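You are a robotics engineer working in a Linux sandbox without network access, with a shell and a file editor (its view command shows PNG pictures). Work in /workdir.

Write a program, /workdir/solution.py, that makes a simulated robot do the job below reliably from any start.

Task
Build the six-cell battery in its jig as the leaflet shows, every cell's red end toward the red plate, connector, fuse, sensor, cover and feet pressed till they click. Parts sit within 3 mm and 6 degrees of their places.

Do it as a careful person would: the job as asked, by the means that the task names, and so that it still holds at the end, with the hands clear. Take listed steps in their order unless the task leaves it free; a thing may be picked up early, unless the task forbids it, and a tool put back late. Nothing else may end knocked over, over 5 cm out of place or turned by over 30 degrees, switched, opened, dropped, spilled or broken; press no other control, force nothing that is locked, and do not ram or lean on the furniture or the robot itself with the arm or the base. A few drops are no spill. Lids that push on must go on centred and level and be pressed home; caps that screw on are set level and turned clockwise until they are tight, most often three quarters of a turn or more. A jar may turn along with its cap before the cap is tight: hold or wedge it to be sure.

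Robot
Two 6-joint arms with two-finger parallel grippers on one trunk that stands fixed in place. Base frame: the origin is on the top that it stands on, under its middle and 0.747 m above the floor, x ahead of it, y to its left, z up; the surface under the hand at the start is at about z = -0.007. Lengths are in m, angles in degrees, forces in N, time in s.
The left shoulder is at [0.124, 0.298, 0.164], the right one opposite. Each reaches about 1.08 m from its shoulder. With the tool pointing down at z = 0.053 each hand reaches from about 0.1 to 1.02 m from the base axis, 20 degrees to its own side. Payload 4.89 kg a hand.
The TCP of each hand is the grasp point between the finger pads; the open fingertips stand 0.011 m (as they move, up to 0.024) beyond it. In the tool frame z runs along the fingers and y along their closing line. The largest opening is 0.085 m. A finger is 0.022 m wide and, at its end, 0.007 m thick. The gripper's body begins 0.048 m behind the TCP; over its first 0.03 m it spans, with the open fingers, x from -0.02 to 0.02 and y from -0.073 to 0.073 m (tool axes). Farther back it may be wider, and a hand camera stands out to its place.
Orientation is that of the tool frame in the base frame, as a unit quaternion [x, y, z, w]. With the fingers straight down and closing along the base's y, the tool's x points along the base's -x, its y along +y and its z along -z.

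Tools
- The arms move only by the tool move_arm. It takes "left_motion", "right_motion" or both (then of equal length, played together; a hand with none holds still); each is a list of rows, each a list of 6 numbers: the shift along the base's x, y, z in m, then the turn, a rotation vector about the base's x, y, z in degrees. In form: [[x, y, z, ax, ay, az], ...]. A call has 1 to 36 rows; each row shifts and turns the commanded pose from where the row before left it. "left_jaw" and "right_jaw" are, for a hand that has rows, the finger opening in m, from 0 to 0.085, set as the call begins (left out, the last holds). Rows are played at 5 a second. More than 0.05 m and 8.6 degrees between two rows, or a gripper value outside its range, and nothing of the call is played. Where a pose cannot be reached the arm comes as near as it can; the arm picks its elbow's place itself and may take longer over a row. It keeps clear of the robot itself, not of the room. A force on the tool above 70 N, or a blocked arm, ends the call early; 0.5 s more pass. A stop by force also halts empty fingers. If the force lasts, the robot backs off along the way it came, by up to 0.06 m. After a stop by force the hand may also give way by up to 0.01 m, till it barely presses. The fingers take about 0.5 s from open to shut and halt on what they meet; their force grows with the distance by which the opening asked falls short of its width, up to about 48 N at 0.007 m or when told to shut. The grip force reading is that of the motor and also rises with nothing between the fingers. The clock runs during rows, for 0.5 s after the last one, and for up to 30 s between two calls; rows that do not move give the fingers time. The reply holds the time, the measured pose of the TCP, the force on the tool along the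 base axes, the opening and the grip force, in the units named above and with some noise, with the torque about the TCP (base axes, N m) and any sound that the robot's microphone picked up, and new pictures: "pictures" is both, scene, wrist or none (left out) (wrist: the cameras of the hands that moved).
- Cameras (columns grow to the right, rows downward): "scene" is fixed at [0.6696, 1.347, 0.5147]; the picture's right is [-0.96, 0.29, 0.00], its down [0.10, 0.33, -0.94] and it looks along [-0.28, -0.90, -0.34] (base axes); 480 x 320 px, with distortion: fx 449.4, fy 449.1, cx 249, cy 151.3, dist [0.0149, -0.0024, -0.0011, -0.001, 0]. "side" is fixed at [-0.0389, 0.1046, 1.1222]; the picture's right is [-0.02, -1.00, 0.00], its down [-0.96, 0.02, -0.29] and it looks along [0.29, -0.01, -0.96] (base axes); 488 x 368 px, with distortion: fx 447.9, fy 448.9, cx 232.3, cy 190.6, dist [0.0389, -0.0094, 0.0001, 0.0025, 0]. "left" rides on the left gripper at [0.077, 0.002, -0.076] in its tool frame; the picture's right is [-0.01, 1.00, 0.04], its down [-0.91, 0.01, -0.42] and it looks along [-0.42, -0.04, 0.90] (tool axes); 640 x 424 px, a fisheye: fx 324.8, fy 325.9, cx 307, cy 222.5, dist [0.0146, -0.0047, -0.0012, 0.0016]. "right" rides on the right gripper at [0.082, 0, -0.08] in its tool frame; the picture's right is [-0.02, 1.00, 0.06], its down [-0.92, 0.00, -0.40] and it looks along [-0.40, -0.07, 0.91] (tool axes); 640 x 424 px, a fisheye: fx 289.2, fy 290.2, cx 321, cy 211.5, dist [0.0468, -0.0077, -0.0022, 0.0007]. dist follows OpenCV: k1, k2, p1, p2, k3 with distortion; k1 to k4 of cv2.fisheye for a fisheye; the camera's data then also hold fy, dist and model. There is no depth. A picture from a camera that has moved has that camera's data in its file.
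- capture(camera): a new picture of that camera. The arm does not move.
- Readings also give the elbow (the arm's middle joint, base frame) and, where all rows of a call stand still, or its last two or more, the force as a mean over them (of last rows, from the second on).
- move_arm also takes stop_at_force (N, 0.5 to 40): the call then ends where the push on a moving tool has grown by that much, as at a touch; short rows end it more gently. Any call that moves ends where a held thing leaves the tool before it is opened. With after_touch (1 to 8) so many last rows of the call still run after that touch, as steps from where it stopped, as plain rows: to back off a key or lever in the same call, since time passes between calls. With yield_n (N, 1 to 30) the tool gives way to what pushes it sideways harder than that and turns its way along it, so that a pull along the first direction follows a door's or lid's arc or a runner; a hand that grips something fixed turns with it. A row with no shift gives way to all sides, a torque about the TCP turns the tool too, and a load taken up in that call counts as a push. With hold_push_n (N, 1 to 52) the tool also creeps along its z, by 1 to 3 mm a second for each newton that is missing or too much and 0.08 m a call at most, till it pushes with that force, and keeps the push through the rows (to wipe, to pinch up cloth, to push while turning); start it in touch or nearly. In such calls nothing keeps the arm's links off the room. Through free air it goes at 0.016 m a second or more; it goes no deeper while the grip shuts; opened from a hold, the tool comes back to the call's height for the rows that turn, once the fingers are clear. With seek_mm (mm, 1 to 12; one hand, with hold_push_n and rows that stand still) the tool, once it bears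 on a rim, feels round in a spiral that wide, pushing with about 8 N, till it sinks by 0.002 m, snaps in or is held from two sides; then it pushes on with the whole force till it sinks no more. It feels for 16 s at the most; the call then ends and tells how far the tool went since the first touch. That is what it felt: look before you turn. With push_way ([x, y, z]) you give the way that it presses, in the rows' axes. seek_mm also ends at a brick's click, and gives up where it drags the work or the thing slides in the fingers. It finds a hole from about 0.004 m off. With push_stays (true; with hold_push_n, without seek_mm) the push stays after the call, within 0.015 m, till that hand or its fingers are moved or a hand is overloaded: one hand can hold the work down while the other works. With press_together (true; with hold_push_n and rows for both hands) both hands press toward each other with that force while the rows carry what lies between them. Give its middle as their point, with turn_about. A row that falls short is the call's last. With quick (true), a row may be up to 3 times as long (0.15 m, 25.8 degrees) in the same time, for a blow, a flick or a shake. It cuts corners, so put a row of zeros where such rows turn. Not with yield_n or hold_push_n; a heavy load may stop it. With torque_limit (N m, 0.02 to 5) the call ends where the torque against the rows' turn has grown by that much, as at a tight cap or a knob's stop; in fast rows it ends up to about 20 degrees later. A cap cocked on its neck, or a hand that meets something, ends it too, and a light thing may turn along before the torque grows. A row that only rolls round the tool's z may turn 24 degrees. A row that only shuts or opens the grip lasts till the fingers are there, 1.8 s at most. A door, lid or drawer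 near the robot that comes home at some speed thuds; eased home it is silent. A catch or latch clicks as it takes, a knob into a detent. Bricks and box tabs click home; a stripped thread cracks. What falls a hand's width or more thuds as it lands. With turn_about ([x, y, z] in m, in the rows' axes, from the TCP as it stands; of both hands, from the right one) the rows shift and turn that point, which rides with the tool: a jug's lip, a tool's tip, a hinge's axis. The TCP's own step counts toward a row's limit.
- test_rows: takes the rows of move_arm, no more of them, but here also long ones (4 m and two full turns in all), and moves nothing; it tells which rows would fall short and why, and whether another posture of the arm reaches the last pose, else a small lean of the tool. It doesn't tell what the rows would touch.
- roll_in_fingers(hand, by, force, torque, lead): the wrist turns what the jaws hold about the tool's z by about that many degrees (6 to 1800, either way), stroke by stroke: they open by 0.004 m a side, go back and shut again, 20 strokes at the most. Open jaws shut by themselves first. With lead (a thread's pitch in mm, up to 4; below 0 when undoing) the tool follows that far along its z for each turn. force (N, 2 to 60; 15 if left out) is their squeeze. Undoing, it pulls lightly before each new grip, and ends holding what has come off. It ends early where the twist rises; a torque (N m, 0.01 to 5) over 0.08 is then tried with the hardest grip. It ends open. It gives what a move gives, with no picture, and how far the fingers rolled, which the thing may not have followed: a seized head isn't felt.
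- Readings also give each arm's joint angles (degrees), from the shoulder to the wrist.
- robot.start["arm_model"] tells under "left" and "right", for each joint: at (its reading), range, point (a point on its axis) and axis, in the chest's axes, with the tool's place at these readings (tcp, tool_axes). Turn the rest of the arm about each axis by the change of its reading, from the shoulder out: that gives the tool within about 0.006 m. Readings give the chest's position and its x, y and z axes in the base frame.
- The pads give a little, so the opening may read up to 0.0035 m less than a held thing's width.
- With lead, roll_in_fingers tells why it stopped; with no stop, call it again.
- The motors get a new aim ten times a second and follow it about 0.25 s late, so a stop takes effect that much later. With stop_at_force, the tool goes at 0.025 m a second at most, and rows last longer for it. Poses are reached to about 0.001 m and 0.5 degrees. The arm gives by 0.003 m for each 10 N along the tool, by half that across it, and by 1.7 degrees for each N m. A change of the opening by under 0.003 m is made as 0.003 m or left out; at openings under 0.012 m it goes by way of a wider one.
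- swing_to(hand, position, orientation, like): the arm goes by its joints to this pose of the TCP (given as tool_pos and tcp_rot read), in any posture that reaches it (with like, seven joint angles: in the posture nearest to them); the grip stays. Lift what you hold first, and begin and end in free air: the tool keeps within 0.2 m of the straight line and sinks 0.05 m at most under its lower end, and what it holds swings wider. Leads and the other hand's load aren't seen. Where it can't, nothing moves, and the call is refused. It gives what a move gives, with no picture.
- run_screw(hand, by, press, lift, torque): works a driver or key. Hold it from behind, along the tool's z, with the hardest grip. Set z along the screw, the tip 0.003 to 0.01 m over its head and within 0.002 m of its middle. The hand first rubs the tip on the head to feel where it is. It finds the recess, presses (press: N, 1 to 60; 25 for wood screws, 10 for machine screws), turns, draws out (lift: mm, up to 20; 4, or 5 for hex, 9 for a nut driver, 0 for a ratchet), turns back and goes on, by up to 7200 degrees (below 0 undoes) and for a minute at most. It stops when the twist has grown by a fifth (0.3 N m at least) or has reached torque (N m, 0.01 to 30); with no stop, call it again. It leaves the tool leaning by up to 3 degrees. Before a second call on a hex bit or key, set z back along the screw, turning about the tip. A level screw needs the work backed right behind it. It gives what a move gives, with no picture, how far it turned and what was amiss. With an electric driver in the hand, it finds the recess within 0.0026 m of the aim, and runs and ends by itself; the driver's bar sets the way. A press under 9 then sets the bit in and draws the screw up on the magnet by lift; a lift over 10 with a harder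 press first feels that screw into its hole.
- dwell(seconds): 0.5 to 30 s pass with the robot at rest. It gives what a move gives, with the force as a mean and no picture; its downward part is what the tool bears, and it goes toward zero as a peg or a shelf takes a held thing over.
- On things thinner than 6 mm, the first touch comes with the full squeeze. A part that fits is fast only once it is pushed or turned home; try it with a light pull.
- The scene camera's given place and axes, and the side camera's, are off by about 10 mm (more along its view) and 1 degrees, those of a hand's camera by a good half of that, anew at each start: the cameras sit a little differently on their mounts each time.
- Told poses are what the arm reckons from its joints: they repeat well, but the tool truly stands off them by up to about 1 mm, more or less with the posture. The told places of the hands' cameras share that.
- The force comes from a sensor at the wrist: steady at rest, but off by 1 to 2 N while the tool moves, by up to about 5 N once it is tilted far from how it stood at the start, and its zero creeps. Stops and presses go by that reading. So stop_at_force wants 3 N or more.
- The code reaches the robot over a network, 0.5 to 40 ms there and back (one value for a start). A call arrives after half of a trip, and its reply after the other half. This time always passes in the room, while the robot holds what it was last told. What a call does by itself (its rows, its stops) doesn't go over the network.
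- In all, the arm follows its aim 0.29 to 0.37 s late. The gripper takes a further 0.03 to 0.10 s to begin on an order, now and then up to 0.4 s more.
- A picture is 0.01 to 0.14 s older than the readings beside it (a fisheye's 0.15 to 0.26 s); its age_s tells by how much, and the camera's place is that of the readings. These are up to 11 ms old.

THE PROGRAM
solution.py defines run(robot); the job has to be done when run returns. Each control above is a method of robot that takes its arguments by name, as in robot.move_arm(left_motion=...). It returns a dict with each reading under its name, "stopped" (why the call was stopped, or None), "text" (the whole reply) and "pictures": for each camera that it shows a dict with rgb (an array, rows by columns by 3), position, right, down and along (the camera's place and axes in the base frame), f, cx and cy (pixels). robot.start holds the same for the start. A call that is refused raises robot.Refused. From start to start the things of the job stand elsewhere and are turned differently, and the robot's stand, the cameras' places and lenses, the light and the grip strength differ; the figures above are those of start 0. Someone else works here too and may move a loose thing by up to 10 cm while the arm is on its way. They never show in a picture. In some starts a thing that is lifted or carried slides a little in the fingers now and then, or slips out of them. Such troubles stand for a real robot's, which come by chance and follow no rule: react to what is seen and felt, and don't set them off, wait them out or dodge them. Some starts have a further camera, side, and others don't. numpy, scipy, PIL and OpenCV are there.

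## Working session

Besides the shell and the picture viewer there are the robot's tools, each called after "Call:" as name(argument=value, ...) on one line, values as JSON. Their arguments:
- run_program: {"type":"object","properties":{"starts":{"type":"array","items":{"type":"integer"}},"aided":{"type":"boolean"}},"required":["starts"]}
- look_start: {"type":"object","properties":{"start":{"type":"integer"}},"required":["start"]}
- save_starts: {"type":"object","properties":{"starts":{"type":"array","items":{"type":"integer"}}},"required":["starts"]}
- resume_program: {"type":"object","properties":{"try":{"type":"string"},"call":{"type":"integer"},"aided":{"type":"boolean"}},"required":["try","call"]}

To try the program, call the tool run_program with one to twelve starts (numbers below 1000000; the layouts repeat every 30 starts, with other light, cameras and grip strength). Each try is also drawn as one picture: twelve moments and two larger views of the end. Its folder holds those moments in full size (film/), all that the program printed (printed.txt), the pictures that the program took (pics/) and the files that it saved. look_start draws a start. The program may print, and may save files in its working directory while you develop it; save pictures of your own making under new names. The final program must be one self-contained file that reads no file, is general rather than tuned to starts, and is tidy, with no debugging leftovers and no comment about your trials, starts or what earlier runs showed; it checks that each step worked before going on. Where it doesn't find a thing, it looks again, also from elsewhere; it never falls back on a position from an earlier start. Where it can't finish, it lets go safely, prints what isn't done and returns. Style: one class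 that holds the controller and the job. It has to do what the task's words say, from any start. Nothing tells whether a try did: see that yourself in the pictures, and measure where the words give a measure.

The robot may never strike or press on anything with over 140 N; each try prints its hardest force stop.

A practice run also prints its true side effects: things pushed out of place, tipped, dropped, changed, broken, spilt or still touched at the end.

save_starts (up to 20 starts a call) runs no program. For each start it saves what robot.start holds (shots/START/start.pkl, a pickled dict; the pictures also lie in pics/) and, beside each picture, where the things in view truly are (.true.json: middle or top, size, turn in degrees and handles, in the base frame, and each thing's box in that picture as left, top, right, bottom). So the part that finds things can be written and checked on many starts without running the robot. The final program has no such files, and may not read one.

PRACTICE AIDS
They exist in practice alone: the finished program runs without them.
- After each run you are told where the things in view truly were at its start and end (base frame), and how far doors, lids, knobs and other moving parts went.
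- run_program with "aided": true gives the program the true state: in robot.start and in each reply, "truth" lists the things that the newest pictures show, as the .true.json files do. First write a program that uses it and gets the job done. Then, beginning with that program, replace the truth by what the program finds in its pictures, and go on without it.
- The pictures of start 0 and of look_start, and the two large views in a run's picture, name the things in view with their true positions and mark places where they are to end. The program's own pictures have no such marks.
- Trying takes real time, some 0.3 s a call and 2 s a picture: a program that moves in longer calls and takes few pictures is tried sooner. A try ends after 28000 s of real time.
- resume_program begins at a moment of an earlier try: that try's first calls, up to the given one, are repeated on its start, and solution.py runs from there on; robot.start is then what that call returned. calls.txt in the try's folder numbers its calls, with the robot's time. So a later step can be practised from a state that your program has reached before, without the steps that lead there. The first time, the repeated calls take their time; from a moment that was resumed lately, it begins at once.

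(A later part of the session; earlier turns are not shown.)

```bash
cd /workdir && ls && wc -l src/* solution.py && cat mk.sh rep.sh
```

```text
__pycache__
all_src.py
cal.pkl
cal0.npy
cal2.pkl
cal3.pkl
dev.py
ed.py
jig0.npy
mk.sh
mont.py
old
par.sh
pics
probes
rep.sh
runs
rv.py
shell0.npy
shots
show.py
solution.py
src
start0
t1.py
t2.py
t3.py
t_bench.py
t_find.py
t_plan.py
tail.py
truth.py
v
   224 src/a_kin.py
   171 src/b_shape.py
   119 src/c_parts.py
   275 src/d_vis.py
   221 src/e_robot.py
   178 src/f_bench.py
   146 src/g_find.py
   141 src/h_plan.py
   242 src/i_job.py
  1819 solution.py
  3536 total
#!/bin/bash
# mk.sh [try call [probe.py]] : dev solution (src + tail); mk.sh final : plain
cd /workdir
if [ "$1" = final ]; then cat src/*.py > solution.py; else
R=None; [ -n "$1" ] && [ "$1" != - ] && R="('$1', $2)"
(cat src/*.py; echo "RESUME = $R"; cat tail.py $3) > solution.py; fi
python -m py_compile solution.py && wc -l solution.py
#!/bin/bash
# rep.sh RUN : short report of each start of a run
cd /workdir; for d in runs/$1_*; do python - $d <<'P'
import sys,re
t=open(sys.argv[1]+'/log.txt').read(); f=re.search('FINAL (.*)',t); bad=[]
for e in (f.group(1).split('; ') if f else []):
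    v=[float(x) for x in re.search(r'\[(.*?)\]',e).group(1).split()]; y=re.search(r' y(-?\d+) t(\d+)',e); yaw,tilt=(int(y.group(1)),int(y.group(2))) if y else (0,0); n=e[:4]
    if max(map(abs,v))>2 or (n!='foot' and min(abs(yaw),999 if n in('cell','cove') else 180-abs(yaw))>4) or (n!='cell' and tilt>4): bad.append(e if max(map(abs,v))<30 else n)
print(sys.argv[1][5:],t.strip().split('\n')[-1],'snaps',t.count("'snap'"),'seeks',t.count('eek_mm'),'picks',t.count(' plan '),'BAD:' if bad else 'ok','; '.join(bad[:5]))
P
done
```

```bash
cd /workdir && cat src/a_kin.py src/b_shape.py
```

```text
"""Builds the six-cell battery in its jig with a two-armed robot.

The hand cameras are calibrated on the jig, the bench is surveyed, and every
part is located by fitting its edge model to close pictures.  Parts that can't
go straight to their seats are first moved, turned or stood up on a free spot.
Lengths are in metres and angles in degrees; part drawings are in millimetres.
"""
import contextlib
import itertools
from types import SimpleNamespace as Record

import cv2
import numpy as np
from scipy import ndimage
from scipy.optimize import linear_sum_assignment
from scipy.spatial import ConvexHull
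from scipy.spatial.transform import Rotation

# ---------------------------------------------------------------- geometry

MM = 0.001
EX, EY, EZ = np.eye(3)
DOWN = np.diag([-1.0, 1.0, -1.0])
CORNERS = np.array(list(itertools.product((-1.0, 1.0), repeat=3)))


def turn(axis, degrees=1.0):
    return Rotation.from_rotvec(np.radians(degrees) * np.asarray(axis, float)).as_matrix()


def turn_between(first, second):
    """The rotation vector, in degrees, that takes one pose's axes to another's."""
    return Rotation.from_matrix(second[:3, :3] @ first[:3, :3].T).as_rotvec(degrees=True)


def pose(place=(0, 0, 0), axes=np.eye(3)):
    """A 4 x 4 pose, or a stack of them."""
    result = np.zeros(np.broadcast_shapes(np.shape(place)[:-1], np.shape(axes)[:-2]) + (4, 4))
    result[..., :3, :3], result[..., :3, 3], result[..., 3, 3] = axes, place, 1
    return result


def inverse(frame):
    return np.linalg.inv(frame)


def shifted(frame, shift):
    return pose(frame[..., :3, 3] + shift, frame[..., :3, :3])


def nudged(frame, step):
    """The pose shifted by step[:3] mm and turned about its origin by step[3:6] degrees."""
    return pose(frame[..., :3, 3] + step[..., :3] * MM, turn(step[..., 3:6]) @ frame[..., :3, :3])


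def step_between(first, second):
    return np.r_[(second - first)[:3, 3] / MM, turn_between(first, second)]


def scaled(frame, factor):
    return frame * [factor, factor, factor, 1]


def placed(frame, points):
    origin = frame[:3, 3] if frame.ndim == 2 else frame[..., None, :3, 3]
    return np.asarray(points) @ np.swapaxes(frame[..., :3, :3], -1, -2) + origin


def unit(vector):
    return vector / (np.linalg.norm(vector, axis=-1, keepdims=True) + 1e-12)


def dot(first, second):
    return (first * second).sum(-1)


def heading(vector):
    return np.degrees(np.arctan2(vector[..., 1], vector[..., 0]))


def wrapped(degrees):
    return (degrees + 180) % 360 - 180


def segment_gap(a0, a1, b0, b1):
    """The distance between segments a and b."""
    u, v, w = a1 - a0, b1 - b0, a0 - b0
    uu, uv, vv, uw, vw = dot(u, u) + 1e-12, dot(u, v), dot(v, v) + 1e-12, dot(u, w), dot(v, w)
    s = np.clip((uv * vw - vv * uw) / (uu * vv - uv * uv + 1e-15), 0, 1)
    t = np.clip((uv * s + vw) / vv, 0, 1)
    s = np.clip((uv * t - uw) / uu, 0, 1)
    return np.linalg.norm(w + u * s[..., None] - v * t[..., None], axis=-1)


def box_gap(points, frame, half):
    """The signed distance of points from a box."""
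    excess = np.abs((points - frame[:3, 3]) @ frame[:3, :3]) - half
    return np.linalg.norm(np.maximum(excess, 0), axis=-1) + np.minimum(excess.max(-1), 0)


# ---------------------------------------------------------------- the arms

SIDE = {"left": 1.0, "right": -1.0}
OTHER = {"left": "right", "right": "left"}
BASE = {hand: np.array([0.06, 0.42 * side, 0.1638]) for hand, side in SIDE.items()}
UPPER_ARM, FOREARM, WRIST_OFFSET, WRIST_LINK, TOOL_LENGTH = 0.425, 0.392, 0.134, 0.1, 0.242
JOINT_LOW = np.array([-165, -90, 14, -60, 22, -171])
JOINT_HIGH = np.array([165, 108, 161, 268, 158, 171])
LINK_RADII = np.array([0.071, 0.063, 0.041, 0.06, 0.035, 0.041, 0.036, 0.038, 0.014, 0.007, 0.006, 0.006])
LINK_BULK = np.array([0.079, 0.065, 0.05, 0.06, 0.045, 0.048, 0.048, 0.045, 0.022, 0.03, 0.013, 0.013])
POST = np.array([[[[0, 0, -0.05], [0, 0, 0.034]], [[0.052, 0, 0.098], [-0.09, 0, 0.098]], [[0, 0, 0.094], [-0.158, 0, 0.8]]]])
POST_RADII, POST_BULK = np.array([0.031, 0.005, 0.0]), np.array([0.057, 0.031, 0.025])
SELF_MARGIN, ARMS_APART = 0.025, 0.075
PARK_JOINTS = [(pan, -22, 112, 90, 90, 0) for pan in (0, -30, -70, 35, -120, 70)]
WIDEST = 0.085
PAD_WIDTH, PAD_THICKNESS, PAD_LENGTH = 0.022, 0.0075, 0.0375


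def tip_reach(opening):
    """How far the fingertips stand beyond the TCP."""
    return np.interp(opening, (0, 0.008, 0.018, 0.026, 0.035, 0.045, 0.055, 0.063, 0.07, 0.078, 0.0853),
                     (0.0241, 0.0243, 0.0242, 0.0238, 0.023, 0.0217, 0.0198, 0.0179, 0.0159, 0.0132, 0.0104))


def arm_state(hand, tools, opening=WIDEST):
    """Joint angles and link segments of an arm, elbow up, for a stack of tool poses."""
    tools = np.asarray(tools).reshape(-1, 4, 4)
    side, base = SIDE[hand], BASE[hand]
    x, y, z, tcp = (tools[:, :3, k] for k in range(4))
    wrist3 = tcp - TOOL_LENGTH * z
    radius = np.maximum(np.linalg.norm((wrist3 - base)[:, :2], axis=1), WRIST_OFFSET)
    pan = np.radians(heading(wrist3 - base)) + side * np.arcsin(WRIST_OFFSET / radius)
    ahead = np.stack([np.cos(pan), np.sin(pan), 0 * pan], 1)
    inward = side * np.cross(ahead, EZ)
    pitch = np.arctan2(-dot(z, ahead), -z[:, 2])
    link = ahead * np.cos(pitch)[:, None] - EZ * np.sin(pitch)[:, None]
    wrist2 = wrist3 - WRIST_LINK * link
    out, up = dot(wrist2 - base, ahead), (wrist2 - base)[:, 2]
    bend = np.arccos(np.clip((out ** 2 + up ** 2 - UPPER_ARM ** 2 - FOREARM ** 2) / (2 * UPPER_ARM * FOREARM), -1, 1))
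    lift = np.arctan2(out, up) - np.arctan2(FOREARM * np.sin(bend), UPPER_ARM + FOREARM * np.cos(bend))
    swing = np.arccos(np.clip(dot(z, inward), -1, 1))
    roll = np.arctan2(side * dot(np.cross(link, x), z), -dot(link, x))
    joints = np.degrees(np.stack([-side * pan, lift, bend, lift + bend - pitch, swing, roll], 1))
    root = np.broadcast_to(base, tcp.shape)
    elbow = root + UPPER_ARM * (ahead * np.sin(lift)[:, None] + EZ * np.cos(lift)[:, None])
    spread = (opening / 2 + 0.002) * y
    knuckles = 0.057 * y
    tip = tcp + (tip_reach(opening) - 0.008) * z
    links = [(root - 0.16 * EZ, root + 0.02 * EZ),
             (root + 0.038 * inward, root + 0.158 * inward),
             (root + 0.138 * inward, elbow + 0.138 * inward),
             (elbow + 0.027 * inward, elbow + 0.147 * inward),
             (elbow + 0.007 * inward, wrist2 - 0.127 * inward),
             (wrist2 - 0.147 * inward, wrist2 - 0.007 * inward),
             (wrist2 - 0.02 * link, wrist3),
             (wrist3 - 0.02 * z, tcp - 0.09 * z),
             (tcp - 0.057 * z - knuckles, tcp - 0.057 * z + knuckles),
             (tcp - 0.1 * z + 0.04 * x, tcp - 0.098 * z + 0.082 * x),
             (tcp - 0.03 * z + spread, tip + spread),
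             (tcp - 0.03 * z - spread, tip - spread)]
    return joints, np.array(links).transpose(2, 0, 1, 3)


def tool_poses(hand, joints):
    """The tool poses for a stack of joint angles."""
    side = SIDE[hand]
    pan, lift, bend, wrist, swing, roll = np.radians(joints).T[..., None]
    ahead = EX * np.cos(pan) - side * EY * np.sin(pan)
    inward, pitch = side * np.cross(ahead, EZ), lift + bend - wrist
    link = ahead * np.cos(pitch) - EZ * np.sin(pitch)
    z = inward * np.cos(swing) - np.sin(swing) * (ahead * np.sin(pitch) + EZ * np.cos(pitch))
    x = side * np.sin(roll) * np.cross(z, link) - link * np.cos(roll)
    place = (BASE[hand] + ahead * (UPPER_ARM * np.sin(lift) + FOREARM * np.sin(lift + bend))
             + EZ * (UPPER_ARM * np.cos(lift) + FOREARM * np.cos(lift + bend))
             + WRIST_OFFSET * inward + WRIST_LINK * link + TOOL_LENGTH * z)
    return pose(place, np.stack([x, np.cross(z, x), z], -1))


def link_gaps(links, radii, others, other_radii):
    """The gaps between each of a stack of arms' links and each of some other links."""
    gaps = segment_gap(links[:, :, None, 0], links[:, :, None, 1], others[:, None, :, 0], others[:, None, :, 1])
    return gaps - radii[:, None] - other_radii


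def arm_gap(hand, tools, other_tools, opening=WIDEST):
    return link_gaps(arm_state(hand, tools, opening)[1][:, 2:], LINK_RADII[2:], arm_state(OTHER[hand], other_tools)[1], LINK_RADII).min((1, 2))


def robot_clearance(hand, tools, other_tools, opening=WIDEST):
    """For each tool pose, the room left to the robot's own parts; negative out of reach."""
    joints, links = arm_state(hand, tools, opening)
    gap = np.min([link_gaps(links[:, 5:], LINK_RADII[5:], links[:, :3], LINK_RADII[:3]).min((1, 2)),
                  link_gaps(links[:, 3:], LINK_RADII[3:], POST, POST_RADII).min((1, 2)), arm_gap(hand, tools, other_tools, opening)], 0)
    return np.where(((joints > JOINT_LOW) & (joints < JOINT_HIGH)).all(1), gap - SELF_MARGIN, -1.0)


def robot_balls(hand, tool, other_tool):
    """Middles and radii of balls that fill what a hand's camera may see of the post and the arms."""
    links = np.vstack([POST[0], arm_state(hand, tool)[1][0, :6], arm_state(OTHER[hand], other_tool)[1][0]])
    return np.linspace(links[:, 0], links[:, 1], 12).reshape(-1, 3), np.tile(np.r_[POST_BULK, LINK_BULK[:6], LINK_BULK], 12)


def rows_through(start, targets):
    """The rows, rounded as the robot rounds them, that lead through poses; and where they end."""
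    rows = []
    for target in targets:
        count = max(np.linalg.norm((target - start)[:3, 3]) / 0.045, np.linalg.norm(turn_between(start, target)) / 8, 1)
        for left in range(int(np.ceil(count)), 0, -1):
            step = (step_between(start, target) / left).round(1)
            rows.append(np.r_[step[:3] * MM, step[3:]].tolist())
            start = nudged(start, step)
    return rows, start


def arc(hand, start, goal):
    """Tool poses, about a row apart, along which the joints turn evenly and the height changes evenly."""
    ends = arm_state(hand, [start, goal])[0]
    path = tool_poses(hand, np.linspace(*ends, 40))
    twists = np.degrees(Rotation.from_matrix(path[1:, :3, :3] @ path[:-1, :3, :3].transpose(0, 2, 1)).magnitude())
    effort = np.r_[0, np.maximum(np.linalg.norm(np.diff(path[:, :3, 3], axis=0), axis=1) / 0.043, twists / 7.8).cumsum()]
    shares = np.interp(np.linspace(0, effort[-1], int(effort[-1]) + 2), effort, np.linspace(0, 1, 40))[1:-1]
    path = tool_poses(hand, ends[0] + shares[:, None] * (ends[1] - ends[0]))
    path[:, 2, 3] = start[2, 3] + shares * (goal[2, 3] - start[2, 3])
    return np.concatenate([path, [goal]])


# ---------------------------------------------------------------- solid models

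MAP_CORNER, MAP_SHAPE = np.array([-0.3, -1.0]), (2000, 1300)


def block(xs, ys, zs, bevel=0.0):
    """The corners of a box, bevelled round its bottom; a bare number spans both ways."""
    xs, ys = (np.array(span if np.ndim(span) else (-span, span), float) for span in (xs, ys))
    inset = np.array([bevel, -bevel]) / 2
    return np.array(list(itertools.product(xs, ys, (zs[0] + bevel, zs[1])))
                    + list(itertools.product(xs + inset, ys + inset, zs[:1])))


def drum(rings, along=2, sides=24):
    """The corners of a round solid, from the (place, radius) of its rings."""
    angles = np.arange(sides) * 2 * np.pi / sides
    points = [(radius * np.cos(a), radius * np.sin(a), place) for place, radius in rings for a in angles]
    return np.roll(points, along - 2, axis=1)


def outline(xs, ys, z):
    return np.array([(xs[i], ys[k], z) for i, k in ((0, 0), (1, 0), (1, 1), (0, 1), (0, 0))])


def lattice(xs, ys, zs, step):
    """Evenly spread points over three spans; a bare number is a single place."""
    lines = [np.linspace(*span, int(abs(span[1] - span[0]) / step) + 2) if np.ndim(span) else [span] for span in (xs, ys, zs)]
    return np.array(list(itertools.product(*lines)), float)


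def inside(planes, points):
    return (points @ planes[:, :3].T + planes[:, 3]).max(-1) < 0


def build_model(solids, marks=(), prints=(), scale=1.0, piece=4.0, facing=EZ, origin=(0, 0, 0)):
    """Edge pieces and coloured surface points of a union of convex (colour, corners) solids.

    Marks are lines, and prints are (colour, outline) rectangles, on faces that look the way of facing.
    """
    hulls = [ConvexHull(corners) for _, corners in solids]
    planes = [np.unique(hull.equations.round(7), axis=0) for hull in hulls]
    patch = sum(hull.area for hull in hulls) / 160
    pieces, samples = [], []
    chance = np.random.default_rng(0)

    def cut(start, end, fewest):
        count = max(int(np.linalg.norm(end - start) / piece + 0.6), fewest)
        return [(start + (end - start) * (k + 0.5) / count, (end - start) / count) for k in range(count)]

    for index, ((colour, corners), hull) in enumerate(zip(solids, hulls)):
        others = [(solids[k][0], planes[k]) for k in range(len(solids)) if k != index]
        for face, neighbours in enumerate(hull.neighbors):
            for k, neighbour in enumerate(neighbours):
                first, second = hull.equations[[face, neighbour], :3]
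                if neighbour < face or first @ second > 0.9999:
                    continue
                beside = 0.02 * unit(np.array([first - second, second - first])) + 0.002 * unit(first + second)
                for middle, span in cut(*corners[np.delete(hull.simplices[face], k)], 0):
                    buried = any(inside(other, np.vstack([middle + beside, middle + 0.02 * unit(first + second)])).all()
                                 or (name == colour and inside(other, middle + beside).any()) for name, other in others)
                    if not buried:
                        pieces.append((middle, span, first, second))
        triangles = corners[hull.simplices]
        areas = np.linalg.norm(np.cross(triangles[:, 1] - triangles[:, 0], triangles[:, 2] - triangles[:, 0]), axis=1) / 2
        for face in np.searchsorted(areas.cumsum(), np.arange(patch / 2, 0.999 * hull.area, patch)):
            point, normal = chance.dirichlet((1.3, 1.3, 1.3)) @ triangles[face], hull.equations[face, :3]
            printed = [name for name, rim in prints if normal @ facing > 0.9 and (rim[0] < point)[:2].all() and (point < rim[2])[:2].all()]
            if not any(inside(other, point + 0.02 * normal) for _, other in others):
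                samples.append(((printed + [colour])[0], point, normal))
    for line in list(marks) + [rim for _, rim in prints]:
        for start, end in zip(line, line[1:]):
            pieces += [(middle, span, facing, facing) for middle, span in cut(start, end, 1)]
    size = scale * MM
    middles, spans, firsts, seconds = map(np.array, zip(*pieces))
    colours, points, normals = map(np.array, zip(*samples))
    bodies = [(corners - origin) * size for _, corners in solids]
    bend = dot(firsts, seconds)
    return Record(middles=(middles - origin) * size, spans=spans * size, firsts=firsts, seconds=seconds,
                  smooth=(bend > 0.85) & (bend < 0.9999), colours=(solids[0][0], (prints or solids)[-1][0]),
                  tones=(colours != solids[0][0]).astype(int), points=(points - origin) * size,
                  normals=normals, patch=patch, bodies=bodies, corners=np.vstack(bodies), half=np.vstack(bodies).max(0),
                  planes=[np.c_[each[:, :3], (each[:, 3] + each[:, :3] @ origin) * size] for each in planes])


def stamp(relief, model, frame):
    """Raises a height map, with one cell to the millimetre, to the top of a model."""
    for corners, planes in zip(model.bodies, model.planes):
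        cells = (placed(frame, corners)[:, :2] - MAP_CORNER) / MM
        (x0, y0), (x1, y1) = np.clip([cells.min(0), cells.max(0) + 2], 0, MAP_SHAPE[::-1]).astype(int)
        planes = planes @ np.linalg.inv(frame)
        spots = np.stack(np.meshgrid(np.arange(x0, x1), np.arange(y0, y1)), -1) * MM + MAP_CORNER
        rise = np.where(np.abs(planes[:, 2]) < 1e-6, 1e-6, planes[:, 2])
        heights = -(spots @ planes[:, :2].T + planes[:, 3]) / rise
        top, bottom = heights[..., rise > 0].min(-1), heights[..., rise < 0].max(-1)
        relief[y0:y1, x0:x1] = np.maximum(relief[y0:y1, x0:x1], np.where(top > bottom, top, -1))


def under(chart, points):
    """The values of a map of the bench under points."""
    cells = np.clip((points[..., :2] - MAP_CORNER) / MM + 0.5, 0, np.array(MAP_SHAPE[::-1]) - 1).astype(int)
    return chart[cells[..., 1], cells[..., 0]]


def widened(chart, reach):
    """The largest value within so many cells."""
    return cv2.dilate(chart, cv2.getStructuringElement(cv2.MORPH_ELLIPSE, (2 * reach + 1,) * 2))


def gripper_solids(opening):
    """Pads, fingers, linkage and palm in the tool frame, in millimetres."""
    gap, tip = opening / 2 / MM, tip_reach(opening) / MM
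    pad = block(11, (gap, gap + PAD_THICKNESS / MM), (tip - PAD_LENGTH / MM, tip))
    finger = np.vstack([block(7, (gap + 7, gap + 11.5), (tip - 8, tip - 7)), block(8, (gap + 7, gap + 15), (tip - 39, tip - 38))])
    linkage = np.vstack([block(15, (gap + 2, gap + 22), (tip - 40, tip - 38.5)), block(20, (0, 0.4 * gap + 57), (-75, tip - 62))])
    return [("black", corners * [1, side, 1]) for side in (1, -1) for corners in (pad, finger, linkage)] + [
        ("black", block(38, 45, (-100, -66)))]


def pad_model():
    """The lines that the hand camera sees on the pads of the open fingers."""
    lines = [np.roll(outline((44.22, 49.38), (-26.61, 7.78), 11), 1, axis=1),
             np.array([(8, 42.82, 11.01), (-11.03, 42.82, 11.01), (-11.03, 42.82, -20)])]
    return build_model(gripper_solids(WIDEST)[-1:], [line * [1, side, 1] for line in lines for side in (1, -1)], facing=EX)


def overlap(first, second):
    """Whether two parts would take up much the same room."""
    return any(np.mean(box_gap(placed(a.frame, a.kind.model.points), b.frame, b.kind.model.half) < 2 * MM) > 0.4
               for a, b in ((first, second), (second, first)))


def gripper_points(*openings):
    """Points, in the tool frame, on whatever of the gripper may meet the bench first."""
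    points = [lattice((-38, 38), (-45, 45), -66, 20)]
    for opening in openings:
        gap, tip = opening / 2 / MM, tip_reach(opening) / MM
        finger = np.vstack([lattice((-11, 11), (gap, gap + 7.5), tip, 4.5), lattice((-11, 11), (gap + 1, gap + 11), tip - 7, 8),
                            lattice((-11, 11), (gap + 1, gap + 12), tip - 18, 12), lattice((-15, 15), (gap + 2, gap + 22), tip - 38, 16),
                            lattice((-20, 20), 0.4 * gap + 57, tip - 62, 21)])
        points += [finger, finger * [1, -1, 1]]
    return np.vstack(points) * MM


def grasp_set(grips):
    """Tool poses in a part's frame, with their widths and merits; a group shares one orientation."""
    found = []
    leans = [0, 180] + [side * lean for side in (1, -1) for lean in (15, 30, 37, 45, 60, 75, 90, 105, 120, 135, 150)]
    for group, ((across, width, length, span, liking), flip, lean) in enumerate(itertools.product(grips, (0, 180), leans)):
        axes = across @ turn(EY, lean) @ turn(EZ, flip) @ DOWN
        face = lattice((-length, length), 0, span, 0.7 * MM) @ across.T
        sideways, _, depth = (face @ axes).T
        wanted = min(min(2 * length, PAD_WIDTH) * np.ptp(span) * 0.75, 130 * MM * MM)
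        for offset in MM * np.array([0, -2, 2, -4, 4, -6, 6, -8, 8, -10, 10, -13, 13, -20, 20, -30, 30, -45, 45]):
            strip = np.abs(sideways - offset) < PAD_WIDTH / 2 - MM
            for bite in MM * np.r_[3, 4, 4.6, 5.3, 6:10, 10.5:17:1.5] if strip.any() and abs(offset) < 1.5 * np.abs(sideways).max() else ():
                tip = depth[strip].min() + bite
                touched = strip & (depth < tip)
                share = touched.mean() * 2 * length * np.ptp(span) / wanted
                if share > 0.15 and (bite > 0.0045 or lean % 90 == 0):
                    merit = (liking + min(share, 1) ** 0.5 - 20 * abs(sideways[touched].mean() - offset)
                             - 12 * np.linalg.norm(face[touched, :2].mean(0)))
                    found.append((pose(axes @ (offset, 0, tip - tip_reach(width)), axes), width, merit, group))
    return Record(**dict(zip(("frames", "widths", "merits", "groups"), map(np.array, zip(*found)))))


def headroom(relief, tools, points):
    """For each tool pose, how far the lowest of its points stays above a height map."""
    points = placed(tools, points)
    return (points[..., 2] - under(relief, points)).min(-1)
```

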